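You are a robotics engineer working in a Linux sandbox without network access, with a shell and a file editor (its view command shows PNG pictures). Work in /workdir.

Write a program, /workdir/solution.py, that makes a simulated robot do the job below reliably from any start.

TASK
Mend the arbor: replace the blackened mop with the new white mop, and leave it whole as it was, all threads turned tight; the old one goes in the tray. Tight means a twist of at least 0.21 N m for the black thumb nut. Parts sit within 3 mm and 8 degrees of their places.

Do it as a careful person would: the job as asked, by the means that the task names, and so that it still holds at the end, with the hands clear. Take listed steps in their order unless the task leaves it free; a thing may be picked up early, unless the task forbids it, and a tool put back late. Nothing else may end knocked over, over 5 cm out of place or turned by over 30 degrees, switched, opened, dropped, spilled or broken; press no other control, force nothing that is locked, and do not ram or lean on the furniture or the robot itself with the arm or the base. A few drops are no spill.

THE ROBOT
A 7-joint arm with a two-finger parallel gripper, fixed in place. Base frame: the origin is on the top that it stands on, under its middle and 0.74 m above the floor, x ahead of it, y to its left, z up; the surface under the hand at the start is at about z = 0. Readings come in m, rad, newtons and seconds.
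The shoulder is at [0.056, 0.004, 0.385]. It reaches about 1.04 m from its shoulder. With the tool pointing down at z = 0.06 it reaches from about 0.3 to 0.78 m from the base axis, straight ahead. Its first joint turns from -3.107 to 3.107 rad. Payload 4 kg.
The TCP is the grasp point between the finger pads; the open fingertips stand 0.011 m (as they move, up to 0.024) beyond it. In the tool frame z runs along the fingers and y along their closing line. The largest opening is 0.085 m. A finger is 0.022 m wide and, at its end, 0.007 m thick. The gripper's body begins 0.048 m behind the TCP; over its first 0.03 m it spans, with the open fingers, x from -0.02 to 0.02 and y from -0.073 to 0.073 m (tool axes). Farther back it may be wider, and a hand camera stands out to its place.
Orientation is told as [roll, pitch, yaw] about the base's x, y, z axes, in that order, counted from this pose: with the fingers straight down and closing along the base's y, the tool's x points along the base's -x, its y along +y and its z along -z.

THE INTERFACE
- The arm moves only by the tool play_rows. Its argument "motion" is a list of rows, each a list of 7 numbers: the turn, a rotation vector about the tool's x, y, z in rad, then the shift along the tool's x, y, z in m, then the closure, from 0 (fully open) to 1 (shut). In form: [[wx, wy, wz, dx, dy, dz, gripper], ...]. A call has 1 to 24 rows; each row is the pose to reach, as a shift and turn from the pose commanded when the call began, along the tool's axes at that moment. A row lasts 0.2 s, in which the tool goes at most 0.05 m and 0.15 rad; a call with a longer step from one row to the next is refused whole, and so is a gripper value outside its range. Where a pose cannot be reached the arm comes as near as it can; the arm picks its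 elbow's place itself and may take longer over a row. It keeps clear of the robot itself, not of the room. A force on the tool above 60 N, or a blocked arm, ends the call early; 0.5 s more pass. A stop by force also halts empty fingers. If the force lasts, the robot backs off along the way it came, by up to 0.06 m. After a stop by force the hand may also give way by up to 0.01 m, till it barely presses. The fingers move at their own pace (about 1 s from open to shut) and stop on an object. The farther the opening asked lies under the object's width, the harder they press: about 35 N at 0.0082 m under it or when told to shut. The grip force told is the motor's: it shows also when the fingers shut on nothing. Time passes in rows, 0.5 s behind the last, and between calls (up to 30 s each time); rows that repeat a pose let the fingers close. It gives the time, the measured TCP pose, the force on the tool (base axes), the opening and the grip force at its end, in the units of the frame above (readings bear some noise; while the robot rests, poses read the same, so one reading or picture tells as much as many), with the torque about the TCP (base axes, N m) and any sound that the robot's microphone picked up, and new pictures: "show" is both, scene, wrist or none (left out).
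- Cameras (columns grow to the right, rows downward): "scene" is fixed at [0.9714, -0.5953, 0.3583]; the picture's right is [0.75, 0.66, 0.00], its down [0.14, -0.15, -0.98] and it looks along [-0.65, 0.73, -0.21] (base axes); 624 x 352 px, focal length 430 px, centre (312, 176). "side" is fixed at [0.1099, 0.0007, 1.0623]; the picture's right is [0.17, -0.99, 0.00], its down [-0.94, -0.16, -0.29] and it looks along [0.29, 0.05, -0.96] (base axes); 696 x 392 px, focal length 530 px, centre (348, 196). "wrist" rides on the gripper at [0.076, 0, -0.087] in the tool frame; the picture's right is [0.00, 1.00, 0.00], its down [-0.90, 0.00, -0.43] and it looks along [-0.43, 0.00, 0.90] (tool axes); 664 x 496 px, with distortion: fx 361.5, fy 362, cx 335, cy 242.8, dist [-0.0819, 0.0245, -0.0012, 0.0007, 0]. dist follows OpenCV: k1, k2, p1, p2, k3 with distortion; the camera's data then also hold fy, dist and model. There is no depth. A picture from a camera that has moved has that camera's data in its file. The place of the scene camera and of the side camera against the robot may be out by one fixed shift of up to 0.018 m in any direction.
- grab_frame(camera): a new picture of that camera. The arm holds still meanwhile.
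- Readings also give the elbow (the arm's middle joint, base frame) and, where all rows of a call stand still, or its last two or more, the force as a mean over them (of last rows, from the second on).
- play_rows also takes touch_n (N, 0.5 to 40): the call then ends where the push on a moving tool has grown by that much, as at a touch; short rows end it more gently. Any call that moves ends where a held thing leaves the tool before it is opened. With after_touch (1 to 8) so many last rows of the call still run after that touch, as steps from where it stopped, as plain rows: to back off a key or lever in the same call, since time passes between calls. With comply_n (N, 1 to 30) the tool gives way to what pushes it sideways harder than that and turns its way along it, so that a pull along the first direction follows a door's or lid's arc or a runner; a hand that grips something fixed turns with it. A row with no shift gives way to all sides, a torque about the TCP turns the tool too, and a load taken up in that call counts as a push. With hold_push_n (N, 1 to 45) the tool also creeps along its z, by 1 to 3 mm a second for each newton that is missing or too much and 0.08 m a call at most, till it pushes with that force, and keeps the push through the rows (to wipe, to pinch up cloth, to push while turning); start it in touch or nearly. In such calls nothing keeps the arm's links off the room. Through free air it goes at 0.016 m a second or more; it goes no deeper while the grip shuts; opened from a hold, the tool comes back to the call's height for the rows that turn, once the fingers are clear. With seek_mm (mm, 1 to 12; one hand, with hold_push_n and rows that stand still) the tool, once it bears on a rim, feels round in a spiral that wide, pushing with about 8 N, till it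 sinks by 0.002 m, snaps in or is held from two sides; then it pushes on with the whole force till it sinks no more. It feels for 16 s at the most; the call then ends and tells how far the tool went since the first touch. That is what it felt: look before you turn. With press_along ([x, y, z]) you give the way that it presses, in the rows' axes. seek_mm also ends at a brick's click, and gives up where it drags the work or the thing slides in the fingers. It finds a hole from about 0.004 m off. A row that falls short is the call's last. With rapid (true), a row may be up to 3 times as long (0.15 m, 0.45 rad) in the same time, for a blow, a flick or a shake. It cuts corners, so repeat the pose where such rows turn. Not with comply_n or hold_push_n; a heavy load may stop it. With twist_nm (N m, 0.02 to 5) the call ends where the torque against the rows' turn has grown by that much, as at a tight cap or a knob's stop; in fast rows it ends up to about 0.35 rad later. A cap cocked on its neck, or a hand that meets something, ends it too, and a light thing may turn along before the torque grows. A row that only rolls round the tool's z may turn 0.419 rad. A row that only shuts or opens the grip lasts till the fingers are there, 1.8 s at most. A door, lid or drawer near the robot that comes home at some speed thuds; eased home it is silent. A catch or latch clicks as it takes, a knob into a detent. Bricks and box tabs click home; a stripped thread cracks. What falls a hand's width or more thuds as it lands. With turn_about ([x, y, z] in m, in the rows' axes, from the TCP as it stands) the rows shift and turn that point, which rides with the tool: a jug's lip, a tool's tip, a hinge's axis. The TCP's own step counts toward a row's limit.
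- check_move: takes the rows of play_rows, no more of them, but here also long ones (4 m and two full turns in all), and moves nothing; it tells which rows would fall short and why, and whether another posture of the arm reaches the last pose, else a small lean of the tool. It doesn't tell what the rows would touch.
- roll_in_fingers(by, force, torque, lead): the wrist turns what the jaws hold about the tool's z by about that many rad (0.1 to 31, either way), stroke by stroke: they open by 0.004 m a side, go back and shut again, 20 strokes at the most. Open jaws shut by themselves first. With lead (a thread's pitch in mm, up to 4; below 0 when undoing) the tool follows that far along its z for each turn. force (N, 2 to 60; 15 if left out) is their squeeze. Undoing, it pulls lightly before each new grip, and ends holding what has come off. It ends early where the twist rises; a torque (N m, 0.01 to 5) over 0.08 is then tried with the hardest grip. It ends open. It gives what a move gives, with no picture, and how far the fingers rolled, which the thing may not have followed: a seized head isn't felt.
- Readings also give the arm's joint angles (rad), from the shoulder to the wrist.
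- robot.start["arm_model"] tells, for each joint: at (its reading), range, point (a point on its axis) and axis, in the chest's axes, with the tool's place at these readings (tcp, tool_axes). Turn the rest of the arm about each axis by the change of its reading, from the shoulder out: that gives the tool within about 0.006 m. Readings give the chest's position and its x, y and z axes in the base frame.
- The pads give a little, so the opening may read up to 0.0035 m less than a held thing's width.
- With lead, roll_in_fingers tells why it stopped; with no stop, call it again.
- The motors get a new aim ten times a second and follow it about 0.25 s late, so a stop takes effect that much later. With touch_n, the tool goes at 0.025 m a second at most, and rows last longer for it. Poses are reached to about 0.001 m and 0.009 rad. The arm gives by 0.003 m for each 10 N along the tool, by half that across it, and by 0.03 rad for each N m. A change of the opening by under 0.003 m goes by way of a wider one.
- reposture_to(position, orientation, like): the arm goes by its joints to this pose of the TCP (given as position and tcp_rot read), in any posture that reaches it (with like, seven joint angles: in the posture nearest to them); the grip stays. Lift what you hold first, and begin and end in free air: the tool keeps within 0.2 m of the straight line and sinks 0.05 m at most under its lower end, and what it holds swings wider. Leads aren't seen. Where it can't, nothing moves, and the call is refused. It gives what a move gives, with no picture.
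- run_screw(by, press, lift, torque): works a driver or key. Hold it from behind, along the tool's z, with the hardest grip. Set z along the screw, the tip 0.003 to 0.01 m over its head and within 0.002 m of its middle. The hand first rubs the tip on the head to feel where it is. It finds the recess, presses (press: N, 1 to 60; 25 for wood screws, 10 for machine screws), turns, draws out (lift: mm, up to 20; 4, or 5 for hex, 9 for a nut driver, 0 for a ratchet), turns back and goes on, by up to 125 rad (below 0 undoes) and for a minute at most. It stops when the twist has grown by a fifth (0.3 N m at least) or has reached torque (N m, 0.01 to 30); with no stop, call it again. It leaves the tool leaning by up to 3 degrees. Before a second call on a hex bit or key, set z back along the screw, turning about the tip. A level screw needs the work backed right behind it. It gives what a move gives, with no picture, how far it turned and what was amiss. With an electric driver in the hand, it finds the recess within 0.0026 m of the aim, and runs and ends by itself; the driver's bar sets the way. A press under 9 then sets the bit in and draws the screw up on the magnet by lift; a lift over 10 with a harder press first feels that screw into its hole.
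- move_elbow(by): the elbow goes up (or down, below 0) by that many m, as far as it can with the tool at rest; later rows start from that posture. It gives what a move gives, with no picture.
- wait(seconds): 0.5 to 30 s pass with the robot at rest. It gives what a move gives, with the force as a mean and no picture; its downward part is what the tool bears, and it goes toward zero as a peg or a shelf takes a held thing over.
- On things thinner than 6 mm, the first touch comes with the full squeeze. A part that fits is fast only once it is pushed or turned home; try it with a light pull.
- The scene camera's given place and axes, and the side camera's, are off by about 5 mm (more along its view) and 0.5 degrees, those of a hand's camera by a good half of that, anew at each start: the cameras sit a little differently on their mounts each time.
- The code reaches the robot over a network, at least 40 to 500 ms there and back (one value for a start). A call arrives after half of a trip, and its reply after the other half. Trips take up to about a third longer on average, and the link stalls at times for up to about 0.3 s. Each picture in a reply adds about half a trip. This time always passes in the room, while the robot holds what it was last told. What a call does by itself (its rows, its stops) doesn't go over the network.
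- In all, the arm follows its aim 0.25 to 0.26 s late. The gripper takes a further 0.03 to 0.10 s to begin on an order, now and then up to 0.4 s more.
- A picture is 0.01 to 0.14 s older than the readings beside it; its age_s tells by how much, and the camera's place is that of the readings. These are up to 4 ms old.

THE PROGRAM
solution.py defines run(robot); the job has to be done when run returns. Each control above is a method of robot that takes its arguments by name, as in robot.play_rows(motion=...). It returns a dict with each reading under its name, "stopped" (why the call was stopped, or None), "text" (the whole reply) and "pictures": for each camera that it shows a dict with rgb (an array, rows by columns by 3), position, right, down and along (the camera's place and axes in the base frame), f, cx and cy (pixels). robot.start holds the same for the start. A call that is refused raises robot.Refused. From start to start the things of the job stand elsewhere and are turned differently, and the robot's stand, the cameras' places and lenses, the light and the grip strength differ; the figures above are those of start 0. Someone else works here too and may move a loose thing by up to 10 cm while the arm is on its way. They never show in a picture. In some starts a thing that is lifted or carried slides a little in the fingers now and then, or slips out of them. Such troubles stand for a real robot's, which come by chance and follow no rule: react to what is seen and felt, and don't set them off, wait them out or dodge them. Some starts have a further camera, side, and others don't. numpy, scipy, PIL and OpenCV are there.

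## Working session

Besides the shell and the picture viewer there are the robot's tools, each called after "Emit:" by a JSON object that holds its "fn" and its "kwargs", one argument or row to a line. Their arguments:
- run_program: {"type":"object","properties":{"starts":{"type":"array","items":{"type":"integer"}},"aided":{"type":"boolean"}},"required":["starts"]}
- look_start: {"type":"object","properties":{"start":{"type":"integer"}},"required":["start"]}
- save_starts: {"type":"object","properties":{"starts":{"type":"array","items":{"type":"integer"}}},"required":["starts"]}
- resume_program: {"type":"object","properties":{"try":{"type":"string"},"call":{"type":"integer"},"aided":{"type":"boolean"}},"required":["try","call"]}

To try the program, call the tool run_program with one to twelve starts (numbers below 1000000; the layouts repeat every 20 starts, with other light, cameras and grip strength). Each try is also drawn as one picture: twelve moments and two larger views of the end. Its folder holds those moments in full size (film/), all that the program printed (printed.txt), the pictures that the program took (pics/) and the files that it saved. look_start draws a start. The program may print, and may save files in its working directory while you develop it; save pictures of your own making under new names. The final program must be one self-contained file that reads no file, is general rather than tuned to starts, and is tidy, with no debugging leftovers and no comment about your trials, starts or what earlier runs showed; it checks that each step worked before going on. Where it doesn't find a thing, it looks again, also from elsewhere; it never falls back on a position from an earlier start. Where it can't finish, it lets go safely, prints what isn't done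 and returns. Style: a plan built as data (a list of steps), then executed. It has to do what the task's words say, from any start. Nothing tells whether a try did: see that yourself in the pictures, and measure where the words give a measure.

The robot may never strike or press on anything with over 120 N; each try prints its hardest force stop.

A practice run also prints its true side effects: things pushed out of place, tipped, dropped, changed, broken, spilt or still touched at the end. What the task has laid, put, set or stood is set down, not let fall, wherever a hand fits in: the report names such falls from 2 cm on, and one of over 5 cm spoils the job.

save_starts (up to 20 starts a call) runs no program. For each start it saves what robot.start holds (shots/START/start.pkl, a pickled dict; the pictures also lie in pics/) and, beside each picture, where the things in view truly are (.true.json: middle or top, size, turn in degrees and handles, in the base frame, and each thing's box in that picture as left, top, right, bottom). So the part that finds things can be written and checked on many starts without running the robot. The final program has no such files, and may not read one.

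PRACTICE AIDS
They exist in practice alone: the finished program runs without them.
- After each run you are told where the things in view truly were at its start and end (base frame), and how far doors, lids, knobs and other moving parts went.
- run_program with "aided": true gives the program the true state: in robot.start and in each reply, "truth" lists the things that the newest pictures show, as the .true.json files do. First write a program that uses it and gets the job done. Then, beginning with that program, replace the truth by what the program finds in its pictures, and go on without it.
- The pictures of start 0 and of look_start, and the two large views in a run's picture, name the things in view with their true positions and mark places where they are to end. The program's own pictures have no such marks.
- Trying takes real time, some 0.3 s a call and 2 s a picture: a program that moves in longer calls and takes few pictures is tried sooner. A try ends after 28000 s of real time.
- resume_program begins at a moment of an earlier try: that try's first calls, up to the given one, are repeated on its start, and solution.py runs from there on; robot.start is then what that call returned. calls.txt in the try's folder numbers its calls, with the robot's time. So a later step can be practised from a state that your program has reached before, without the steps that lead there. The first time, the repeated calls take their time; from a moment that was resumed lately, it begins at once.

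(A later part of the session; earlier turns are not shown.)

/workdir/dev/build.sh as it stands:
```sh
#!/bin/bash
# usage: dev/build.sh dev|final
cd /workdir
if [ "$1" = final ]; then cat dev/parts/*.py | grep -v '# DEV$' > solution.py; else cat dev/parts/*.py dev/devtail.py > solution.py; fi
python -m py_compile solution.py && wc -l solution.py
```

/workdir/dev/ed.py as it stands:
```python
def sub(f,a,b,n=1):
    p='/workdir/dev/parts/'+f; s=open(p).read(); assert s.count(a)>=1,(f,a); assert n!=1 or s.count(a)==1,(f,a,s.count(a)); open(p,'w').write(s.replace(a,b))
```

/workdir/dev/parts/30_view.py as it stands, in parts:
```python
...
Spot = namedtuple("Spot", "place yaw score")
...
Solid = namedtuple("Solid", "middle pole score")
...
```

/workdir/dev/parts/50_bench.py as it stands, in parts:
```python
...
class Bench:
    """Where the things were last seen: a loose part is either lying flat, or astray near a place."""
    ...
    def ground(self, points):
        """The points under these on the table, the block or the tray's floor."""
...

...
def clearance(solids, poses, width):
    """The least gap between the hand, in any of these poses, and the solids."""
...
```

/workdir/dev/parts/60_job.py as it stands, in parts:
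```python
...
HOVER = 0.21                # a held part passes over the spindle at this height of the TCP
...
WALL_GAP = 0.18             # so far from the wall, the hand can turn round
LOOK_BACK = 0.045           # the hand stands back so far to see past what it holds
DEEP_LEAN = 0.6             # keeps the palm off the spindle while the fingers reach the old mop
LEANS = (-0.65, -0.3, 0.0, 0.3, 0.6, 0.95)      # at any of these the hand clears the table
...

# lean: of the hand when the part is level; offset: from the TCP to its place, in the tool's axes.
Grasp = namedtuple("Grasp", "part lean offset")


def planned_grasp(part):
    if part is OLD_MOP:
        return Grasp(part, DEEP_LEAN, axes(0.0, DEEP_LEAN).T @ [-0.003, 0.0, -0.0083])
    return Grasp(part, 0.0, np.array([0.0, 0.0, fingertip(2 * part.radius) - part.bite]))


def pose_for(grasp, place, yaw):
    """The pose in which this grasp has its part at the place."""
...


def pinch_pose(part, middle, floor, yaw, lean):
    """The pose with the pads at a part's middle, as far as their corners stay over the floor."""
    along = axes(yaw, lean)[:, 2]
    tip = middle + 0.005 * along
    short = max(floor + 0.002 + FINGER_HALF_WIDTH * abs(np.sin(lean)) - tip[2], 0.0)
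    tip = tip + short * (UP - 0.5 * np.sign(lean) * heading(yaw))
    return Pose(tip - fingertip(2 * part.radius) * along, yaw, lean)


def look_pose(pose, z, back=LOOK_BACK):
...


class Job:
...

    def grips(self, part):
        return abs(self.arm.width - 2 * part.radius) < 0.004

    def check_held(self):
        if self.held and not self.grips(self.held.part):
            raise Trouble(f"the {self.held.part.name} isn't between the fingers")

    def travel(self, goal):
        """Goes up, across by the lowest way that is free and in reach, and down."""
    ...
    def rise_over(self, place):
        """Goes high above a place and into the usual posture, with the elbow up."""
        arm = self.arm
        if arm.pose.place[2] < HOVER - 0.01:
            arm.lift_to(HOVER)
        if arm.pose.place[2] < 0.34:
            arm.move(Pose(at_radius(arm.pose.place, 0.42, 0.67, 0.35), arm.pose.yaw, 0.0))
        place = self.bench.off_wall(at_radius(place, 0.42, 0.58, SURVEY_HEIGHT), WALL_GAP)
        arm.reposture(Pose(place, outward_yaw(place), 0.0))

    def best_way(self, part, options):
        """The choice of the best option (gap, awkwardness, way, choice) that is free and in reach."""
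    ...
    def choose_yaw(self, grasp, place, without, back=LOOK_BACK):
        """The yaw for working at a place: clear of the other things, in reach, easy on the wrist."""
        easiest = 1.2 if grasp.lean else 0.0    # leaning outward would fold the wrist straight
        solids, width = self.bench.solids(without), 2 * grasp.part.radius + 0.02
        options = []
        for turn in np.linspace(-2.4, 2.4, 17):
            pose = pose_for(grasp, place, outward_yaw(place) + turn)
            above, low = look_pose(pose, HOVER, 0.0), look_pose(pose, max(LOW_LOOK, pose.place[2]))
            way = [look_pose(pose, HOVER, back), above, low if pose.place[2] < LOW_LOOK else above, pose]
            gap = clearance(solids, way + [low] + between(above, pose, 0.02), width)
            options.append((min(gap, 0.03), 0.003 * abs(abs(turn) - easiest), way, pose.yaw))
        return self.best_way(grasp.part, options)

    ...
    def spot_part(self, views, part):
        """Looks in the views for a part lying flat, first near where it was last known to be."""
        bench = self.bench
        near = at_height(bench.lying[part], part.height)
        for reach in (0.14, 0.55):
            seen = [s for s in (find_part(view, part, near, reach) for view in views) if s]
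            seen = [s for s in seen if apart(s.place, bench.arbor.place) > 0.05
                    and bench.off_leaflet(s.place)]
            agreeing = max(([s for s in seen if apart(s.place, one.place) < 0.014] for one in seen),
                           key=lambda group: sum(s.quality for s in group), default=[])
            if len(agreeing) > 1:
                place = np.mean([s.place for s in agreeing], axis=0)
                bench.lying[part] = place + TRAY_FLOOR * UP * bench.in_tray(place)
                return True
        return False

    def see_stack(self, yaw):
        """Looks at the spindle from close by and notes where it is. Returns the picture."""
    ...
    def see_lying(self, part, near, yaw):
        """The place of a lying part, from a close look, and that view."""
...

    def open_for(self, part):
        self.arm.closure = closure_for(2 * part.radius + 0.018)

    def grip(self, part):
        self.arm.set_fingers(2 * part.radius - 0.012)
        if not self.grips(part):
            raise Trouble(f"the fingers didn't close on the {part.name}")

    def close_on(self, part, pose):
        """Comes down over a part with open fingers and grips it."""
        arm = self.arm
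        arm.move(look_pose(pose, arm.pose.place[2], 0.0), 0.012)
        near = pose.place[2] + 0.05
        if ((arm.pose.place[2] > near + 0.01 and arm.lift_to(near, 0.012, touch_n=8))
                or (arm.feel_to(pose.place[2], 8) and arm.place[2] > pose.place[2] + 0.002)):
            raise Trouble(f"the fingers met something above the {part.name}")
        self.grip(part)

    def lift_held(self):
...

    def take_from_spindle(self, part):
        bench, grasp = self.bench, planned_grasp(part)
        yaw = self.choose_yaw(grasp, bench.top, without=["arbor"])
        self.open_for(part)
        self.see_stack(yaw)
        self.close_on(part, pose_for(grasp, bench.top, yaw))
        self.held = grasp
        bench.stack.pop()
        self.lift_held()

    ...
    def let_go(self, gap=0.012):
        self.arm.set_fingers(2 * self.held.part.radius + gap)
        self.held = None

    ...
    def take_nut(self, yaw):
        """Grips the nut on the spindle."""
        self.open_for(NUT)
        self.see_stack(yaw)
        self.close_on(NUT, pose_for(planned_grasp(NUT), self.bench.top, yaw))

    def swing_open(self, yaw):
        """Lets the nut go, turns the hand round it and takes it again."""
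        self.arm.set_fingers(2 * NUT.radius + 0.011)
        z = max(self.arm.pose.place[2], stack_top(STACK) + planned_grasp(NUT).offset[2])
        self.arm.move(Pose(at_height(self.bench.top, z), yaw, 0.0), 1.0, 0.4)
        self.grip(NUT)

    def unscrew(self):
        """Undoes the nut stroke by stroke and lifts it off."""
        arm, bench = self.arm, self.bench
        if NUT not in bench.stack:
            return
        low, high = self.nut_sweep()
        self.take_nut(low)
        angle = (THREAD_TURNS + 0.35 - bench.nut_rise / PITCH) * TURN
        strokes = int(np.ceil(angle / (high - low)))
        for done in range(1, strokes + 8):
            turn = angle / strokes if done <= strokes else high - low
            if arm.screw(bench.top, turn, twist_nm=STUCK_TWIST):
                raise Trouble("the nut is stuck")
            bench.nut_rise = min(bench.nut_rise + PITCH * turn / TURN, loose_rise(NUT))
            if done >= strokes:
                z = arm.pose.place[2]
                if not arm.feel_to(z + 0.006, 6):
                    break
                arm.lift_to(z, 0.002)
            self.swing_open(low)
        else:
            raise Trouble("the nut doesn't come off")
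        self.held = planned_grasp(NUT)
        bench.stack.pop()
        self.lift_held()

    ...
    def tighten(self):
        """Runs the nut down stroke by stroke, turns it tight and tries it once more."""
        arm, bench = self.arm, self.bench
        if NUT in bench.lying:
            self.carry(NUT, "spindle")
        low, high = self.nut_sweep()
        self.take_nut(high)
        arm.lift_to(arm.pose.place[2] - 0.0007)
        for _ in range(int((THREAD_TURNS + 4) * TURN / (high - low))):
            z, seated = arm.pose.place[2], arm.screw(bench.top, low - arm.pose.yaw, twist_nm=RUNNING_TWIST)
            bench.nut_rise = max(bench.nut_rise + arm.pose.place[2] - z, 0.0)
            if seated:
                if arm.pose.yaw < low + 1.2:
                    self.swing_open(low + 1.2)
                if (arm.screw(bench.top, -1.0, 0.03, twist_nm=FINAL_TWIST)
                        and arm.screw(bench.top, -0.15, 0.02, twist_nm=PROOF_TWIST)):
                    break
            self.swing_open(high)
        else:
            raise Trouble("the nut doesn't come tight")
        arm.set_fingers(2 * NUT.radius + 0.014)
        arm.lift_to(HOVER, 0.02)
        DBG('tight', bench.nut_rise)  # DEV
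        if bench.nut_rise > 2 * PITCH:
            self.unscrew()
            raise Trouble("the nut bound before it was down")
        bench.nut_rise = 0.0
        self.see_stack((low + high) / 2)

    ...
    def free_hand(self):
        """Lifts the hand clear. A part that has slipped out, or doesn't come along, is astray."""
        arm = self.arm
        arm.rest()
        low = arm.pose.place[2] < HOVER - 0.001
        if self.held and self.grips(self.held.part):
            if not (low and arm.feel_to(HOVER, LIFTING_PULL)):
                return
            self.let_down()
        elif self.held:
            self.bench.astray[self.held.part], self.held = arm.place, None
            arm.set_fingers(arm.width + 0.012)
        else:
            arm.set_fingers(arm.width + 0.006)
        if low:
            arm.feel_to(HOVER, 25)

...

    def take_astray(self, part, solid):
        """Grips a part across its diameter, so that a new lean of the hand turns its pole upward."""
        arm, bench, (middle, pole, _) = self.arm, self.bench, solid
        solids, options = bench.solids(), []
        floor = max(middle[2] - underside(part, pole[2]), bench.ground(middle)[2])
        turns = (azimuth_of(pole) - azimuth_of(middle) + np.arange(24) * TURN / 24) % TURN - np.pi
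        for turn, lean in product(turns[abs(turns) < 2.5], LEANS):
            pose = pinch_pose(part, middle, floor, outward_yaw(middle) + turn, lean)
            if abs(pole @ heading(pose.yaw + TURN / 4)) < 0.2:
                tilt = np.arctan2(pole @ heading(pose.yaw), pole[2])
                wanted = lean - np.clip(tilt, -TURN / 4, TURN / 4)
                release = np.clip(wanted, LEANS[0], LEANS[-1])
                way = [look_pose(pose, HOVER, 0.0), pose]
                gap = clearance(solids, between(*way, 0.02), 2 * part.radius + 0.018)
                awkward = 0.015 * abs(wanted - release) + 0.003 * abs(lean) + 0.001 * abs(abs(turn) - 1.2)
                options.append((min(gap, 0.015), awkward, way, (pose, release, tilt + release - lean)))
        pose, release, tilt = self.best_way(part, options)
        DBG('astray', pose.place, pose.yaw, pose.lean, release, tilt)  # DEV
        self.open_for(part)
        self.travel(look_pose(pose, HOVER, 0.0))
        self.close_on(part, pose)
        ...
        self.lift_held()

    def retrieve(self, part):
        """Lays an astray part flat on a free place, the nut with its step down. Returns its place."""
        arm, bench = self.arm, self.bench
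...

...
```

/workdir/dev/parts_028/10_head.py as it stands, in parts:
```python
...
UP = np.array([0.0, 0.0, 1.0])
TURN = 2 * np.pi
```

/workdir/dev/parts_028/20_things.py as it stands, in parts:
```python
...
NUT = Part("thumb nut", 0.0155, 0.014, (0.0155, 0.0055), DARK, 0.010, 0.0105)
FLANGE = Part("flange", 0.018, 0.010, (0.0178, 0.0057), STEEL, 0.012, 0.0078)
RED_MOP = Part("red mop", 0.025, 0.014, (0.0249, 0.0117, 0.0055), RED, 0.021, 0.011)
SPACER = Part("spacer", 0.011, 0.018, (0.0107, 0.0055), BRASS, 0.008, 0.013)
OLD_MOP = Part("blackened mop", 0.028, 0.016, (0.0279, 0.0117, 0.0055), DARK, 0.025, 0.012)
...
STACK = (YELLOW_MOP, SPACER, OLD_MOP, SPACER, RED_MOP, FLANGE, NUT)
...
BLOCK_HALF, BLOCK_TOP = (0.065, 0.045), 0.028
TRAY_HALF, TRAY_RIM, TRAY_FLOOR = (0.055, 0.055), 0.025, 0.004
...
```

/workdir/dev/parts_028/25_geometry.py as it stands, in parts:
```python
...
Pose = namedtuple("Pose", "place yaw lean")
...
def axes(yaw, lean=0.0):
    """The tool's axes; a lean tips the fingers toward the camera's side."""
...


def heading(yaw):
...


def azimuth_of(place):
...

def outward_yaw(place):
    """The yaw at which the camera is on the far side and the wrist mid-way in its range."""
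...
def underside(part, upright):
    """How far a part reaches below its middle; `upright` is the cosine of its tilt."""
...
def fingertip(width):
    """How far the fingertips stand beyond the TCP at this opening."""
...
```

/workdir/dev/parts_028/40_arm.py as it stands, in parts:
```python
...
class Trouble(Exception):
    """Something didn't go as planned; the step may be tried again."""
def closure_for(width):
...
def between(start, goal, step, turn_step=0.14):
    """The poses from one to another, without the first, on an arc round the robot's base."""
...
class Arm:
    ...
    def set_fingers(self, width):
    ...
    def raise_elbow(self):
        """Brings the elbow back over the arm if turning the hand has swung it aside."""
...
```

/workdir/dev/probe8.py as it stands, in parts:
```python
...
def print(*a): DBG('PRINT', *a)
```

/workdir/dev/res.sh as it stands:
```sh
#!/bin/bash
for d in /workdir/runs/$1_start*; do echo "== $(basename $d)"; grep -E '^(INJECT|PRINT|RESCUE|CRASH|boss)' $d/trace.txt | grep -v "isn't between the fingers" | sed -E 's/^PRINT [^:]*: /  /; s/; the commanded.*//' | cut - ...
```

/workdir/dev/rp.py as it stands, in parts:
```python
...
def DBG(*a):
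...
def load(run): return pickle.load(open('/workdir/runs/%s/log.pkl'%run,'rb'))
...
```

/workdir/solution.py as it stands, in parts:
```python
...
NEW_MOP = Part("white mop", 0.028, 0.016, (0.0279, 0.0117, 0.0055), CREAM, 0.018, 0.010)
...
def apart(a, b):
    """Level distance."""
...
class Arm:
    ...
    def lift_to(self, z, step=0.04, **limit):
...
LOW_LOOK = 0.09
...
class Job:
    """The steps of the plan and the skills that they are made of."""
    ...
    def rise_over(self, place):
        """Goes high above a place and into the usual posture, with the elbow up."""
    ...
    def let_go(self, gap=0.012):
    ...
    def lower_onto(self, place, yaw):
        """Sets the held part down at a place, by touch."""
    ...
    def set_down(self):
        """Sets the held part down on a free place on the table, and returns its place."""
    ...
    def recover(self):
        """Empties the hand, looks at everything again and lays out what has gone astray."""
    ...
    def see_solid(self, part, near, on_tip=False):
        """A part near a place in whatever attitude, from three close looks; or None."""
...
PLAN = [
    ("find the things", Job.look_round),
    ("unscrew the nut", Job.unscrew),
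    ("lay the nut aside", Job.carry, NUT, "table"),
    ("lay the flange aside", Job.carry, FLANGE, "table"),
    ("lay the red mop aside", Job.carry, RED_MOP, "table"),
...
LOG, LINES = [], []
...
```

View /workdir/pics/m.png

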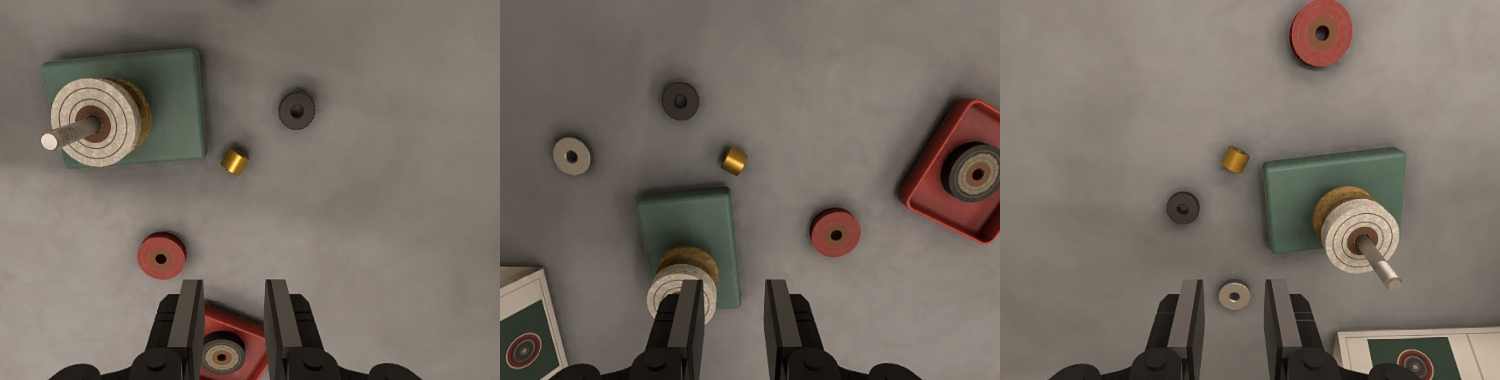

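```bash
cd /workdir; python - <<'EOF'
exec(open('/workdir/dev/rp.py').read())
log=load('030_start143')
n=0
for e in log:
    if e[0] in('dbg','start'): continue
    n+=1
    if 141<=n<=160 and 'elbow' in e[2]:
        r=e[2]; p=np.array(r['position']); el=np.array(r['elbow'])
        print(n,e[0][:4],p.round(2),'elbow',el.round(2),'side %.2f'%(heading(outward_yaw(p)+TURN/4)@el),np.round(r['joint angles'],1))
# all runs: how often elbow aside at rise_over
import glob
for d in sorted(glob.glob('/workdir/runs/030_*')):
    log=load(d.split('/')[-1]); m=0; q6=9
    for e in log:
        if e[0]!='dbg' and 'elbow' in e[2] and e[0]!='start':
            r=e[2]; p=np.array(r['position']); s=heading(outward_yaw(p)+TURN/4)@np.array(r['elbow']); m=max(m,s,key=abs); q6=min(q6,abs(r['joint angles'][5]))
    print(d[-3:],'max side %.2f min q6 %.2f'%(m,q6), [e[1][1] for e in log if e[0]=='dbg' and e[1][0]=='heights'])
EOF
```

```text
141 play [0.44 0.5  0.21] elbow [0.19 0.31 0.64] side -0.07 [ 1.2  0.9 -0.   1.2  0.7  1.1 -1.9]
143 play [-0.03  0.3   0.21] elbow [-0.01  0.26  0.71] side 0.02 [ 1.8  0.7 -0.7  2.   0.9  1.3 -3. ]
145 play [0.08 0.31 0.21] elbow [0.05 0.23 0.74] side -0.01 [ 1.6  0.6 -0.6  2.2  1.   1.1 -2.9]
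146 play [0.08 0.31 0.06] elbow [-0.14  0.28  0.63] side -0.21 [ 2.2  1.   0.2  2.2  1.1  0.4 -3.1]
147 play [0.08 0.31 0.03] elbow [-0.2   0.27  0.58] side -0.26 [ 2.3  1.1  0.4  2.2  0.9  0.2 -3. ]
149 play [0.08 0.31 0.03] elbow [-0.2   0.27  0.58] side -0.26 [ 2.3  1.1  0.4  2.2  0.9  0.2 -3. ]
150 play [0.08 0.31 0.09] elbow [-0.17  0.24  0.64] side -0.23 [ 2.4  0.9  0.4  2.3  0.7  0.3 -2.7]
151 play [0.09 0.31 0.21] elbow [-0.14  0.13  0.73] side -0.17 [ 2.6  0.6  0.8  2.3  0.3  0.6 -2.1]
152 play [-0.03  0.3   0.21] elbow [-0.18  0.1   0.72] side -0.17 [ 2.8  0.7  0.7  2.1  0.2  0.9 -2.2]
154 play [-0.04  0.41  0.34] elbow [-0.11  0.12  0.75] side -0.10 [ 2.6  0.5  1.1  1.7 -0.4  1.2 -1.3]
155 wait [-0.04  0.41  0.34] elbow [-0.11  0.12  0.75] side -0.10 [ 2.6  0.5  1.1  1.7 -0.4  1.2 -1.3]
156 play [-0.04  0.41  0.34] elbow [-0.11  0.12  0.75] side -0.10 [ 2.6  0.5  1.1  1.7 -0.4  1.2 -1.3]
157 wait [-0.04  0.41  0.34] elbow [-0.11  0.12  0.75] side -0.10 [ 2.6  0.5  1.1  1.7 -0.4  1.2 -1.3]
158 play [-0.04  0.41  0.34] elbow [-0.11  0.12  0.75] side -0.10 [ 2.6  0.5  1.1  1.7 -0.4  1.2 -1.3]
159 repo [0.38 0.43 0.42] elbow [0.2  0.18 0.74] side 0.03 [ 0.9  0.6  0.   1.  -0.   1.5 -0.1]
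160 play [0.38 0.43 0.42] elbow [0.2  0.18 0.74] side 0.03 [ 0.9  0.6  0.   1.  -0.   1.5 -0.1]
140 max side 0.25 min q6 0.13 [(0.21, 0.28), (0.21, 0.28), (0.21, 0.28), (0.21, 0.28), (0.21, 0.28), (0.21, 0.28), (0.21, 0.28), (0.21, 0.28), (0.21, 0.28)]
141 max side -0.22 min q6 0.23 [(0.21, 0.28), (0.21, 0.28), (0.21, 0.28)]
142 max side 0.29 min q6 0.15 [(0.21, 0.28), (0.21, 0.28)]
143 max side -0.26 min q6 0.23 [(0.21, 0.28), (0.21, 0.28), (0.21, 0.28), (0.21, 0.28)]
144 max side 0.24 min q6 0.05 [(0.21, 0.28), (0.21, 0.28), (0.21, 0.28), (0.21, 0.28), (0.21, 0.28)]
145 max side 0.23 min q6 0.02 [(0.21, 0.28), (0.21, 0.28), (0.21, 0.28), (0.21, 0.28)]
146 max side 0.34 min q6 0.10 [(0.21, 0.28), (0.21, 0.28), (0.21, 0.28), (0.21, 0.28), (0.21, 0.28), (0.21, 0.28)]
147 max side 0.22 min q6 0.23 [(0.21, 0.28), (0.21, 0.28), (0.21, 0.28)]
148 max side 0.23 min q6 0.11 [(0.21, 0.28), (0.21, 0.28), (0.21, 0.28), (0.21, 0.28), (0.21, 0.28), (0.21, 0.28), (0.21, 0.28)]
149 max side 0.21 min q6 0.27 [(0.21, 0.28), (0.21, 0.28), (0.21, 0.28), (0.21, 0.28)]
150 max side 0.25 min q6 0.02 [(0.21, 0.28), (0.21, 0.28), (0.21, 0.28), (0.21, 0.28), (0.21, 0.28), (0.21, 0.28)]
152 max side 0.24 min q6 0.14 [(0.21, 0.28), (0.21, 0.28), (0.21, 0.28), (0.21, 0.28), (0.21, 0.28), (0.21, 0.28), (0.21, 0.28), (0.21, 0.28), (0.21, 0.28), (0.21, 0.28), (0.21, 0.28), (0.21, 0.28), (0.21, 0.28)]
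```

```bash
cd /workdir; python - <<'EOF'
import sys; sys.path.insert(0,'dev')
from ed import sub
J='60_job.py'
sub(J,'''# lean: of the hand when the part is level; offset: from the TCP to its place, in the tool's axes.
Grasp = namedtuple("Grasp", "part lean offset")
''','''# width: of the part between the fingers; lean: of the hand when it sets the part down;
# offset: from the TCP to the part's place, in the tool's axes.
Grasp = namedtuple("Grasp", "part width lean offset")
''')
sub(J,'''    if part is OLD_MOP:
        return Grasp(part, DEEP_LEAN, axes(0.0, DEEP_LEAN).T @ [-0.003, 0.0, -0.0083])
    return Grasp(part, 0.0, np.array([0.0, 0.0, fingertip(2 * part.radius) - part.bite]))
''','''    width = 2 * part.radius
    if part is OLD_MOP:
        return Grasp(part, width, DEEP_LEAN, axes(0.0, DEEP_LEAN).T @ [-0.003, 0.0, -0.0083])
    return Grasp(part, width, 0.0, np.array([0.0, 0.0, fingertip(width) - part.bite]))


NUT_GRASP = planned_grasp(NUT)
''')
sub(J,'''def pinch_pose(part, middle, floor, yaw, lean):''','''def pinch_pose(middle, width, floor, yaw, lean):''')
sub(J,'''    return Pose(tip - fingertip(2 * part.radius) * along, yaw, lean)
''','''    return Pose(tip - fingertip(width) * along, yaw, lean)


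def pinches(part, solid, floor):
    """The ways (awkwardness, pose, grasp) to pinch a part that lies in any attitude.

    Held across its diameter, it is turned toward lying flat by a new lean of the hand.
    Held across its faces, it can only be moved to a place with more room.
    """
    middle, pole, _ = solid
    turns = (azimuth_of(pole) - azimuth_of(middle) + np.arange(24) * TURN / 24) % TURN - np.pi
    for turn, lean, aside in product(turns[abs(turns) < 2.5], LEANS, (0.0, -0.005, 0.005)):
        yaw = outward_yaw(middle) + turn
        crosswise = abs(pole @ heading(yaw + TURN / 4))
        if crosswise < 0.2:
            tilt = np.arctan2(pole @ heading(yaw), pole[2])
            wanted = lean - np.clip(tilt, -TURN / 4, TURN / 4)
            release = np.clip(wanted, LEANS[0], LEANS[-1])
            width, upright = 2 * part.radius, np.cos(tilt + release - lean)
            awkward = 0.015 * abs(wanted - release)
        elif crosswise > 0.9:
            width, upright, release, awkward = part.height, pole[2], lean, 0.12 - 0.1 * crosswise
        else:
            continue
        pose = pinch_pose(middle + aside * heading(yaw), width, floor, yaw, lean)
        offset = (axes(yaw, lean).T @ (middle - pose.place)
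                  + (part.height - underside(part, upright)) * axes(0.0, release)[2])
        awkward += 0.003 * abs(lean) + 0.001 * abs(abs(turn) - 1.2) + 1.2 * abs(aside)
        yield awkward, pose, Grasp(part, width, release, offset)
''')
sub(J,'''    def grips(self, part):
        return abs(self.arm.width - 2 * part.radius) < 0.004
''','''    def grips(self, grasp):
        return abs(self.arm.width - grasp.width) < 0.004
''')
sub(J,'''not self.grips(self.held.part):
            raise''','''not self.grips(self.held):
            raise''')
sub(J,'''        if self.held and self.grips(self.held.part):''','''        if self.held and self.grips(self.held):''')
sub(J,'''        if arm.pose.place[2] < 0.34:
''','''        if arm.pose.place[2] < 0.34:
            arm.raise_elbow()
''')
sub(J,'''self.bench.solids(without), 2 * grasp.part.radius + 0.02''','''self.bench.solids(without), grasp.width + 0.02''')
sub(J,'''    def open_for(self, part):
        self.arm.closure = closure_for(2 * part.radius + 0.018)

    def grip(self, part):
        self.arm.set_fingers(2 * part.radius - 0.012)
        if not self.grips(part):
            raise Trouble(f"the fingers didn't close on the {part.name}")

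    def close_on(self, part, pose):''','''    def open_for(self, grasp):
        self.arm.closure = closure_for(grasp.width + PLAY)

    def grip(self, grasp):
        self.arm.set_fingers(grasp.width - 0.012)
        if not self.grips(grasp):
            raise Trouble(f"the fingers didn't close on the {grasp.part.name}")

    def close_on(self, grasp, pose):''')
sub(J,'''met something above the {part.name}")
        self.grip(part)''','''met something above the {grasp.part.name}")
        self.grip(grasp)''')
sub(J,'''LOOK_BACK = 0.045 ''','''PLAY = 0.018                # the fingers come down so much wider than a part
LOOK_BACK = 0.045 ''')
sub(J,'''        self.open_for(part)
        self.see_stack(yaw)
        self.close_on(part, pose_for''','''        self.open_for(grasp)
        self.see_stack(yaw)
        self.close_on(grasp, pose_for''')
sub(J,'''        self.open_for(part)
        place, _ = self.see_lying(part, bench.lying[part], yaw)
        self.close_on(part, pose_for''','''        self.open_for(grasp)
        place, _ = self.see_lying(part, bench.lying[part], yaw)
        self.close_on(grasp, pose_for''')
sub(J,'''self.arm.set_fingers(2 * self.held.part.radius + gap)''','''self.arm.set_fingers(self.held.width + gap)''')
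sub(J,'''        self.open_for(NUT)
        self.see_stack(yaw)
        self.close_on(NUT, pose_for(planned_grasp(NUT), self.bench.top, yaw))''','''        self.open_for(NUT_GRASP)
        self.see_stack(yaw)
        self.close_on(NUT_GRASP, pose_for(NUT_GRASP, self.bench.top, yaw))''')
sub(J,'''2 * NUT.radius + 0.011''','''NUT_GRASP.width + 0.011''')
sub(J,'''2 * NUT.radius + 0.014''','''NUT_GRASP.width + 0.014''')
sub(J,'''planned_grasp(NUT).offset[2]''','''NUT_GRASP.offset[2]''')
sub(J,'''self.grip(NUT)''','''self.grip(NUT_GRASP)''')
sub(J,'''self.held = planned_grasp(NUT)''','''self.held = NUT_GRASP''')
sub(J,'''        bench = self.bench
        self.open_for(part)
''','''        bench = self.bench
        self.open_for(planned_grasp(part))
''')
s=open('dev/parts/60_job.py').read()
a=s.index('    def take_astray'); b=s.index('    def retrieve')
s=s[:a]+'''    def take_astray(self, part, solid):
        """Lifts a part by the best pinch that the hand has room and reach for."""
        solids, options, (middle, pole, _) = self.bench.solids(), [], solid
        floor = max(middle[2] - underside(part, pole[2]), self.bench.ground(middle)[2])
        for awkward, pose, grasp in pinches(part, solid, floor):
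            way = [look_pose(pose, HOVER, 0.0), pose]
            gap = clearance(solids, between(*way, 0.02), grasp.width + PLAY)
            options.append((min(gap, 0.015), awkward, way, (pose, grasp)))
        pose, grasp = self.best_way(part, options)
        DBG('astray', pose.place, pose.yaw, pose.lean, grasp.lean, grasp.width, grasp.offset)  # DEV
        self.open_for(grasp)
        self.travel(look_pose(pose, HOVER, 0.0))
        self.close_on(grasp, pose)
        self.held = grasp
        self.lift_held()

'''+s[b:]
open('dev/parts/60_job.py','w').write(s)
EOF
dev/build.sh dev; grep -n "open_for\|close_on\|\.grip(\|grips(" dev/parts/60_job.py | cut -c1-120
cat > dev/t10.py <<'EOF'
exec(open('/workdir/dev/rp.py').read())
VERB=False
rng=np.random.default_rng(1)
b=Bench(); b.arbor=Spot(np.array([.5,.1,0]),.3,1); b.tray=Spot(np.array([.6,-.15,0]),.5,1)
def options(part,solid):
    solids=b.solids(); middle,pole,_=solid
    floor=max(middle[2]-underside(part,pole[2]),b.ground(middle)[2]); out=[]
    for awk,pose,g in pinches(part,solid,floor):
        way=[look_pose(pose,HOVER,0.),pose]
        aside=abs((axes(pose.yaw,pose.lean)@g.offset)@heading(pose.yaw))
        out.append((min(clearance(solids,between(*way,.02),g.width+PLAY),.015),awk,g.width==part.height,pose.lean))
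    return out
for part,n in ((SPACER,3),(RED_MOP,4),(FLANGE,5),(NUT,6)):
  b.stack=list(STACK[:n])
  for thing,half in (('arbor',BLOCK_HALF),('tray',TRAY_HALF)):
    for edge in (1,0):
        res=[]
        for k in range(30):
            spot=getattr(b,thing); b.arbor=b.arbor._replace(yaw=rng.uniform(0,3.14)); spot=getattr(b,thing)
            side=rng.integers(4); nrm=heading(spot.yaw+side*TURN/4); tan=heading(spot.yaw+(side+1)*TURN/4)
            pole=heading(rng.uniform(0,TURN)) if edge else UP
            ext=underside(part,pole@nrm)
            m=spot.place+nrm*(half[side%2]+ext+rng.uniform(0,.008))+tan*rng.uniform(-1,1)*half[(side+1)%2]+underside(part,pole[2])*UP
            o=options(part,Solid(m,pole,1)); ok=[x for x in o if x[0]>-.005]
            best=min(ok,key=lambda x:x[1]-x[0]) if ok else None
            res.append((any(not x[2] for x in ok),bool(ok),best[0] if ok else np.nan,best[2] if ok else 0))
        res=np.array(res,float); print(part.name,thing,'edge' if edge else 'flat','diam %.2f any %.2f'%tuple(res[:,:2].mean(0)),'gap<0: %.2f'%np.mean(res[:,2]<0),'face chosen %.2f'%res[:,3].mean())
EOF
time python dev/t10.py
```

```text
1478 solution.py
101:    def grips(self, grasp):
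105:        if self.held and not self.grips(self.held):
283:    def open_for(self, grasp):
288:        if not self.grips(grasp):
291:    def close_on(self, grasp, pose):
299:        self.grip(grasp)
309:        self.open_for(grasp)
311:        self.close_on(grasp, pose_for(grasp, bench.top, yaw))
324:        self.open_for(grasp)
326:        self.close_on(grasp, pose_for(grasp, place, yaw))
441:        self.open_for(NUT_GRASP)
443:        self.close_on(NUT_GRASP, pose_for(NUT_GRASP, self.bench.top, yaw))
450:        self.grip(NUT_GRASP)
533:        if self.held and self.grips(self.held):
572:        self.open_for(planned_grasp(part))
623:        self.open_for(grasp)
625:        self.close_on(grasp, pose)
spacer arbor edge diam 0.60 any 1.00 gap<0: 0.53 face chosen 0.40
spacer arbor flat diam 1.00 any 1.00 gap<0: 0.07 face chosen 0.00
spacer tray edge diam 1.00 any 1.00 gap<0: 0.80 face chosen 0.00
spacer tray flat diam 1.00 any 1.00 gap<0: 0.00 face chosen 0.00
red mop arbor edge diam 0.50 any 1.00 gap<0: 0.17 face chosen 0.67
red mop arbor flat diam 1.00 any 1.00 gap<0: 0.00 face chosen 0.00
red mop tray edge diam 1.00 any 1.00 gap<0: 0.43 face chosen 0.10
red mop tray flat diam 1.00 any 1.00 gap<0: 0.00 face chosen 0.00
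flange arbor edge diam 0.53 any 1.00 gap<0: 0.47 face chosen 0.53
flange arbor flat diam 1.00 any 1.00 gap<0: 0.00 face chosen 0.00
flange tray edge diam 1.00 any 1.00 gap<0: 0.80 face chosen 0.10
flange tray flat diam 1.00 any 1.00 gap<0: 0.00 face chosen 0.00
thumb nut arbor edge diam 0.53 any 1.00 gap<0: 0.43 face chosen 0.50
thumb nut arbor flat diam 1.00 any 1.00 gap<0: 0.00 face chosen 0.00
thumb nut tray edge diam 0.87 any 1.00 gap<0: 0.73 face chosen 0.17
thumb nut tray flat diam 1.00 any 1.00 gap<0: 0.00 face chosen 0.00
real	1m10.742s
user	1m10.797s
sys	0m0.080s
```

```bash
cd /workdir; python - <<'EOF'
import sys; sys.path.insert(0,'dev')
from ed import sub
sub('60_job.py','''            gap = clearance(solids, between(*way, 0.02), grasp.width + PLAY)
            options.append((min(gap, 0.015), awkward, way, (pose, grasp)))
''','''            gap = min(clearance(solids, between(*way, 0.02), grasp.width + PLAY),
                      clearance(solids, [pose], grasp.width), 0.015)
            options.append((gap, awkward - 3 * min(gap, 0), way, (pose, grasp)))
''')
s=open('dev/t10.py').read().replace("out.append((min(clearance(solids,between(*way,.02),g.width+PLAY),.015),awk,","gap=min(clearance(solids,between(*way,.02),g.width+PLAY),clearance(solids,[pose],g.width),.015); out.append((gap,awk-3*min(gap,0),").replace("for edge in (1,0)","for edge in (1,)")
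open('dev/t10.py','w').write(s)
EOF
python dev/t10.py; cat dev/probe7.py
```

```text
spacer arbor edge diam 0.60 any 1.00 gap<0: 0.27 face chosen 0.43
spacer tray edge diam 0.57 any 1.00 gap<0: 0.27 face chosen 0.57
red mop arbor edge diam 0.57 any 1.00 gap<0: 0.10 face chosen 0.50
red mop tray edge diam 0.47 any 1.00 gap<0: 0.20 face chosen 0.67
flange arbor edge diam 0.50 any 1.00 gap<0: 0.23 face chosen 0.53
flange tray edge diam 0.67 any 1.00 gap<0: 0.10 face chosen 0.40
thumb nut arbor edge diam 0.50 any 1.00 gap<0: 0.13 face chosen 0.63
thumb nut tray edge diam 0.60 any 1.00 gap<0: 0.20 face chosen 0.43

# probe: let parts fall while they are carried, and let the program recover
NAMES = {NUT: 'black thumb nut', FLANGE: 'steel flange', RED_MOP: 'red felt mop', SPACER: 'brass spacer', OLD_MOP: 'blackened mop', NEW_MOP: 'white mop'}
TODROP = [NUT, NUT, FLANGE, RED_MOP, SPACER, SPACER, OLD_MOP, NEW_MOP]
_travel = Job.travel
def travel(job, goal):
    arm, bench, robot = job.arm, job.bench, job.arm.robot
    import inspect
    rescue = any(f.function == 'recover' for f in inspect.stack())
    if not (job.held and job.held.part in TODROP) or rescue: return _travel(job, goal)
    part = job.held.part; TODROP.remove(part)
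    rng = np.random.default_rng(int(abs(bench.arbor.place[0]) * 1e6) + len(TODROP))
    if arm.pose.place[2] < HOVER - .001: arm.lift_to(HOVER)
    arm.anchor()
    mid = between(arm.pose, look_pose(goal, HOVER, 0.0), 0.03)[:22]
    mid = mid + mid[-1:] * 2
    d = np.array([apart(p.place, bench.arbor.place) for p in mid])
    k = int(np.argmin(abs(d - rng.uniform(0.0, 0.09))))
    k = max(min(k - 1, len(mid) - 3), 0)
    rows = arm.rows(mid)
    for r in rows[k:]: r[6] = (0.0852 - 2 * part.radius - 0.008) / 0.0855
    n = min(len(mid), k + 4)
    robot.play_rows(motion=rows[:n]); arm.pose = mid[n - 1]
    arm.reading = robot.play_rows(motion=[[0, 0, 0, 0, 0, 0, rows[-1][6]]] * 4)
    arm.reading = robot.play_rows(motion=arm.rows([arm.pose]))
    DBG('INJECT', part.name)
    job.check_held()
Job.travel = travel
_retrieve = Job.retrieve
def retrieve(job, part):
    n = len(LOG)
    ok = 'CRASH'
    try: r = _retrieve(job, part); ok = 'ok'; return r
    except Trouble as e: ok = 'FAIL'; raise
    finally:
        got = [t for e in LOG[n:] if e[0] == 'grab_frame' for t in e[2]['truth'] if t['name'] == NAMES[part]
               and not (apart(t['centre'], job.bench.arbor.place) < 0.006 and t['centre'][2] < 0.085)]
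        f = lambda t: 'r%.2f a%.2f z%.3f t%d' % (apart(t['centre'], 0), apart(t['centre'], job.bench.arbor.place), t['centre'][2], t['tilt'])
        DBG('RESCUE', part.name, ok, f(got[0]) + ' -> ' + f(got[-1]) if got else 'unseen')
Job.retrieve = retrieve
def print(*a): DBG('PRINT', *a)
```

```bash
cd /workdir; cat > dev/probe9.py <<'EOF'

# probe: stand parts on edge against the block or tray, and let the program recover
NAMES = {NUT: 'black thumb nut', FLANGE: 'steel flange', RED_MOP: 'red felt mop', SPACER: 'brass spacer', OLD_MOP: 'blackened mop', NEW_MOP: 'white mop'}
_pinches, ONLY = pinches, [None]
def pinches(part, solid, floor):
    for o in _pinches(part, solid, floor):
        if ONLY[0] is None or (o[2].width == part.height) == (ONLY[0] == 'face'): yield o
STAGED = set()
def stage(job, part):
    arm, bench = job.arm, job.bench
    if part in STAGED: return
    STAGED.add(part)
    rng = np.random.default_rng(int(abs(bench.arbor.place[0]) * 1e6) + len(STAGED))
    place = bench.astray[part] = bench.lying.pop(part)
    try:
        arm.lift_to(LOW_LOOK, 0.012); job.rise_over(place)
        ONLY[0] = 'diam'
        job.take_astray(part, Solid(place - part.height / 2 * UP, heading(azimuth_of(place) + 1.3), 1))
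        job.held = job.held._replace(offset=job.held.offset - (part.radius - part.height / 2) * axes(0.0, job.held.lean)[2])
        place = bench.astray[part] = job.set_down()
        arm.lift_to(LOW_LOOK, 0.012); job.rise_over(place)
        solid = job.see_solid(part, place)
        DBG('INJECT on edge?', part.name, solid)
        if solid is None or solid.pole[2] > .3: return job.recover()
        ONLY[0] = 'face'
        job.take_astray(part, solid)
        options = []
        for thing, half in (('arbor', BLOCK_HALF), ('tray', TRAY_HALF)):
            spot = getattr(bench, thing)
            for side in range(4):
                nrm, tan = heading(spot.yaw + side * TURN / 4), heading(spot.yaw + (side + 1) * TURN / 4)
                m = spot.place + nrm * (half[side % 2] + part.radius + 0.004) + tan * rng.uniform(-.8, .8) * half[(side + 1) % 2]
                if not .36 < apart(m, 0) < .72: continue
                for flip in (0, np.pi):
                    rel = (spot.yaw + side * TURN / 4 + flip + rng.uniform(-.15, .15) - outward_yaw(m) + np.pi) % TURN - np.pi
                    pose = pose_for(job.held, m + part.height * UP, outward_yaw(m) + rel)
                    way = [look_pose(pose, HOVER, 0.0), pose]
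                    if abs(rel) < 2.4: options.append((min(clearance(bench.solids(), between(*way, .02), part.height + .012), 0), rng.uniform(0, .004), way, (m, pose.yaw, thing)))
        m, yaw, thing = job.best_way(part, options)
        job.travel(look_pose(pose_for(job.held, m, yaw), HOVER, 0.0))
        job.lower_onto(m, yaw); job.let_go(); bench.astray[part] = m
        DBG('INJECT', part.name, thing)
    finally: ONLY[0] = None
    raise Trouble('staged')
_retrieve = Job.retrieve
def retrieve(job, part):
    n = len(LOG)
    ok = 'CRASH'
    try: r = _retrieve(job, part); ok = 'ok'; return r
    except Trouble as e: ok = 'FAIL'; raise
    finally:
        got = [t for e in LOG[n:] if e[0] == 'grab_frame' for t in e[2]['truth'] if t['name'] == NAMES[part]
               and not (apart(t['centre'], job.bench.arbor.place) < 0.006 and t['centre'][2] < 0.085)]
        f = lambda t: 'r%.2f a%.2f z%.3f t%d' % (apart(t['centre'], 0), apart(t['centre'], job.bench.arbor.place), t['centre'][2], t['tilt'])
        w = [round(e[1][5], 3) for e in LOG[n:] if e[0] == 'dbg' and e[1][0] == 'astray']
        DBG('RESCUE', part.name, ok, f(got[0]) + ' -> ' + f(got[-1]) if got else 'unseen', w)
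Job.retrieve = retrieve
def print(*a): DBG('PRINT', *a)
for k, part in ((6, SPACER), (5, RED_MOP), (4, FLANGE), (3, NUT)): PLAN.insert(k, ('stage ' + part.name, stage, part))
EOF
dev/build.sh dev && cat dev/probe9.py >> solution.py
```

```text
1479 solution.py
```

Emit:
{"fn": "run_program", "kwargs": {
  "starts": [63,66,72,79],
  "aided": true
}}

```text
start 63: the program crashed; ended at 1754 s after 829 calls; force stops 0; side effects: none; picture: runs/031_start63/film.png
truly, at the start (base frame, m): arbor block middle [0.441, 0.499, 0.083], turned 178.0 degrees; steel flange middle [0.441, 0.499, 0.05], turned 178.0 degrees; yellow sisal mop middle [0.441, 0.499, 0.062], turned 178.0 degrees; brass spacer middle [0.441, 0.499, 0.078], turned 178.0 degrees; white mop middle [0.288, 0.392, 0.008], turned 122.0 degrees; brass spacer middle [0.441, 0.499, 0.112], turned 178.0 degrees; red felt mop middle [0.441, 0.499, 0.128], turned 178.0 degrees; steel flange middle [0.441, 0.499, 0.14], turned 178.0 degrees; black thumb nut middle [0.441, 0.499, 0.152], turned 178.0 degrees; blackened mop middle [0.441, 0.499, 0.095], turned 178.0 degrees; scrap top [0.084, 0.31, 0.004], turned -139.0 degrees; arbor leaflet middle [0.646, 0.367, 0.133], turned -128.0 degrees
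truly, at the end (base frame, m): arbor block middle [0.441, 0.499, 0.083], turned 178.0 degrees; steel flange middle [0.441, 0.499, 0.05], turned 177.0 degrees; yellow sisal mop middle [0.441, 0.499, 0.062], turned 177.0 degrees; brass spacer middle [0.44, 0.499, 0.078], turned 177.0 degrees; white mop middle [0.44, 0.5, 0.095], turned 117.0 degrees; brass spacer middle [0.44, 0.499, 0.112], turned 96.0 degrees; red felt mop middle [0.44, 0.499, 0.128], turned -46.0 degrees; steel flange middle [0.44, 0.499, 0.14], turned 45.0 degrees; black thumb nut middle [0.441, 0.499, 0.152], turned -27.0 degrees; blackened mop middle [0.087, 0.307, 0.012], turned -156.0 degrees; scrap top [0.084, 0.31, 0.004], turned -139.0 degrees
Traceback (most recent call last):
  File "solution.py", line 1478, in run
    open('trace.txt', 'w').write('\n'.join(LINES) + '\n'); pickle.dump(LOG, open('log.pkl', 'wb'))
                                                           ~~~~~~~~~~~^^^^^^^^^^^^^^^^^^^^^^^^^^^^
_pickle.PicklingError: Can't pickle <class '<run_path>.Solid'>: import of module '<run_path>' failed

start 66: the program crashed; ended at 1644 s after 817 calls; force stops 0; side effects: none; picture: runs/031_start66/film.png
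truly, at the start (base frame, m): arbor block middle [0.485, 0.028, 0.083], turned 43.0 degrees; yellow sisal mop middle [0.485, 0.028, 0.062], turned 43.0 degrees; white mop middle [0.655, -0.067, 0.008], turned -112.0 degrees; red felt mop middle [0.485, 0.028, 0.128], turned 43.0 degrees; steel flange middle [0.485, 0.028, 0.14], turned 43.0 degrees; black thumb nut middle [0.485, 0.028, 0.152], turned 43.0 degrees; blackened mop middle [0.485, 0.028, 0.095], turned 43.0 degrees; scrap top [0.851, -0.105, 0.004], turned -40.0 degrees
truly, at the end (base frame, m): arbor block middle [0.485, 0.028, 0.083], turned 43.0 degrees; yellow sisal mop middle [0.485, 0.028, 0.062], turned 42.0 degrees; white mop middle [0.484, 0.028, 0.095], turned -104.0 degrees; red felt mop middle [0.484, 0.028, 0.128], turned -22.0 degrees; steel flange middle [0.484, 0.028, 0.14], turned 141.0 degrees; black thumb nut middle [0.485, 0.028, 0.152], turned -91.0 degrees; blackened mop middle [0.856, -0.106, 0.012], turned -87.0 degrees; scrap top [0.851, -0.105, 0.004], turned -40.0 degrees; arbor leaflet middle [0.385, 0.231, 0.133], turned 0.0 degrees
Traceback (most recent call last):
  File "solution.py", line 1478, in run
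    open('trace.txt', 'w').write('\n'.join(LINES) + '\n'); pickle.dump(LOG, open('log.pkl', 'wb'))
                                                           ~~~~~~~~~~~^^^^^^^^^^^^^^^^^^^^^^^^^^^^
_pickle.PicklingError: Can't pickle <class '<run_path>.Solid'>: import of module '<run_path>' failed

start 72: the program crashed; ended at 1306 s after 683 calls; force stops 0; side effects: none; picture: runs/031_start72/film.png
truly, at the start (base frame, m): arbor block middle [0.372, 0.268, 0.083], turned 22.0 degrees; yellow sisal mop middle [0.372, 0.268, 0.062], turned 22.0 degrees; white mop middle [0.314, 0.402, 0.008], turned 37.0 degrees; brass spacer middle [0.372, 0.268, 0.112], turned 22.0 degrees; red felt mop middle [0.372, 0.268, 0.128], turned 22.0 degrees; steel flange middle [0.372, 0.268, 0.14], turned 22.0 degrees; black thumb nut middle [0.372, 0.268, 0.152], turned 22.0 degrees; blackened mop middle [0.372, 0.268, 0.095], turned 22.0 degrees; scrap top [0.563, 0.584, 0.004], turned 34.0 degrees; arbor leaflet middle [-0.063, 0.376, 0.133], turned 40.0 degrees
truly, at the end (base frame, m): arbor block middle [0.372, 0.267, 0.083], turned 22.0 degrees; yellow sisal mop middle [0.372, 0.267, 0.062], turned 22.0 degrees; brass spacer middle [0.372, 0.267, 0.078], turned 22.0 degrees; white mop middle [0.372, 0.267, 0.095], turned 21.0 degrees; brass spacer middle [0.372, 0.267, 0.112], turned 15.0 degrees; red felt mop middle [0.372, 0.268, 0.128], turned -60.0 degrees; steel flange middle [0.372, 0.267, 0.14], turned -2.0 degrees; black thumb nut middle [0.372, 0.267, 0.152], turned -103.0 degrees; blackened mop middle [0.565, 0.592, 0.012], turned 161.0 degrees; scrap top [0.564, 0.585, 0.004], turned 34.0 degrees
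Traceback (most recent call last):
  File "solution.py", line 1478, in run
    open('trace.txt', 'w').write('\n'.join(LINES) + '\n'); pickle.dump(LOG, open('log.pkl', 'wb'))
                                                           ~~~~~~~~~~~^^^^^^^^^^^^^^^^^^^^^^^^^^^^
_pickle.PicklingError: Can't pickle <class '<run_path>.Solid'>: import of module '<run_path>' failed

start 79: the program ran to its end; ended at 634 s after 310 calls; force stops 0; side effects: ar felt is still touched; pressed on partition with the arm or base; picture: runs/031_start79/film.png
truly, at the start (base frame, m): arbor block middle [0.674, -0.091, 0.083], turned 159.0 degrees; yellow sisal mop middle [0.674, -0.091, 0.062], turned 159.0 degrees; white mop middle [0.371, 0.099, 0.008], turned -134.0 degrees; brass spacer middle [0.674, -0.091, 0.112], turned 159.0 degrees; red felt mop middle [0.674, -0.091, 0.128], turned 159.0 degrees; steel flange middle [0.674, -0.091, 0.14], turned 159.0 degrees; black thumb nut middle [0.674, -0.091, 0.152], turned 159.0 degrees; blackened mop middle [0.674, -0.091, 0.095], turned 159.0 degrees; scrap top [0.348, -0.095, 0.004], turned 169.0 degrees; tray middle [0.348, -0.095, 0.013], turned 169.0 degrees
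truly, at the end (base frame, m): arbor block middle [0.674, -0.091, 0.083], turned 159.0 degrees; yellow sisal mop middle [0.674, -0.091, 0.062], turned 159.0 degrees; white mop middle [0.371, 0.099, 0.008], turned -134.0 degrees; brass spacer middle [0.674, -0.091, 0.112], turned 159.0 degrees; red felt mop middle [0.508, -0.176, 0.191], turned 131.0 degrees; steel flange middle [0.639, 0.054, 0.005], turned -43.0 degrees; black thumb nut middle [0.526, -0.059, 0.007], turned -179.0 degrees; blackened mop middle [0.674, -0.091, 0.095], turned 159.0 degrees; scrap top [0.348, -0.095, 0.004], turned 169.0 degrees; tray middle [0.348, -0.095, 0.013], turned 169.0 degrees; arbor leaflet middle [0.807, -0.295, 0.133], turned -175.0 degrees
real 524 s
```

```bash
cd /workdir; dev/res.sh 031 | grep -v "staged\|on edge?" | cut -c1-120
```

```text
== 031_start63
the fingers didn't close on the thumb nut
boss 0.024
RESCUE thumb nut ok r0.50 a0.21 z0.007 t0 -> r0.61 a0.15 z0.007 t0 [0.031]
RESCUE flange FAIL r0.67 a0.20 z0.005 t0 -> r0.50 a0.19 z0.072 t0 [0.036]
the arm stopped in row 1: the held thing left the tool
RESCUE flange ok r0.51 a0.18 z0.005 t0 -> r0.53 a0.22 z0.005 t0 [0.036]
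RESCUE red mop ok r0.68 a0.19 z0.007 t0 -> r0.55 a0.15 z0.007 t0 [0.05]
the arm stopped in row 15: the held thing left the tool
INJECT spacer arbor
RESCUE spacer ok r0.70 a0.08 z0.010 t90 -> r0.67 a0.21 z0.009 t180 [0.018, 0.022]
the arm fell short of a pose
the red mop has slid in the fingers
the thumb nut has slid in the fingers
the arm stopped in row 5: the held thing left the tool
boss 0.019
RESCUE thumb nut ok r0.55 a0.20 z0.007 t0 -> r0.54 a0.15 z0.007 t0 [0.031]
the white mop is on, the nut is tight and the blackened mop is in the tray.
== 031_start66
INJECT thumb nut arbor
boss 0.022
RESCUE thumb nut ok r0.40 a0.09 z0.016 t90 -> r0.53 a0.15 z0.007 t0 [0.014, 0.031]
3   the flange didn't come to rest at the right height
the arm the held thing left the tool
RESCUE flange ok r0.43 a0.14 z0.005 t0 -> r0.63 a0.15 z0.005 t0 [0.036]
INJECT red mop arbor
RESCUE red mop ok r0.58 a0.10 z0.024 t90 -> r0.41 a0.15 z0.007 t180 [0.014, 0.05, 0.05]
INJECT spacer arbor
RESCUE spacer ok r0.54 a0.08 z0.010 t90 -> r0.49 a0.21 z0.009 t180 [0.018, 0.022]
the white mop is on, the nut is tight and the blackened mop is in the tray.
== 031_start72
the hand has no room or reach for the thumb nut
boss 0.022
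RESCUE thumb nut ok r0.60 a0.15 z0.016 t90 -> r0.60 a0.15 z0.007 t0 [0.031]
4   the flange didn't come to rest at the right height
RESCUE flange ok r0.42 a0.15 z0.005 t0 -> r0.42 a0.15 z0.005 t0 [0.036]
the arm stopped in row 11: the held thing left the tool
RESCUE red mop ok r0.53 a0.15 z0.007 t0 -> r0.40 a0.15 z0.007 t0 [0.05]
RESCUE spacer ok r0.63 a0.29 z0.010 t90 -> r0.63 a0.29 z0.010 t90 [0.022]
the fingers didn't close on the flange
the white mop is on, the nut is tight and the blackened mop is in the tray.
== 031_start79
the fingers didn't close on the thumb nut
boss 0.018
RESCUE thumb nut ok r0.60 a0.18 z0.007 t0 -> r0.53 a0.15 z0.007 t0 [0.031]
the arm stopped in row 3: the arm was blocked (upper arm on something outside)
RESCUE flange ok r0.65 a0.13 z0.005 t0 -> r0.64 a0.15 z0.005 t0 [0.036]
the arm stopped in row 2: the arm was blocked (upper arm on something outside)
the arm stopped in row 12: the arm was blocked (upper arm on something outside)
the arm stopped in row 2: the arm was blocked
the arm stopped in row 12: the arm was blocked (upper arm on something outside)
the arm stopped in row 2: the arm was blocked
the arm stopped in row 12: the arm was blocked (upper arm on something outside)
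the arm stopped in row 2: the arm was blocked
the arm stopped in row 12: the arm was blocked (upper arm on something outside)
stage red mop; lay the spacer aside; stage spacer; put the blackened mop in the tray; put the white mop on; 
```

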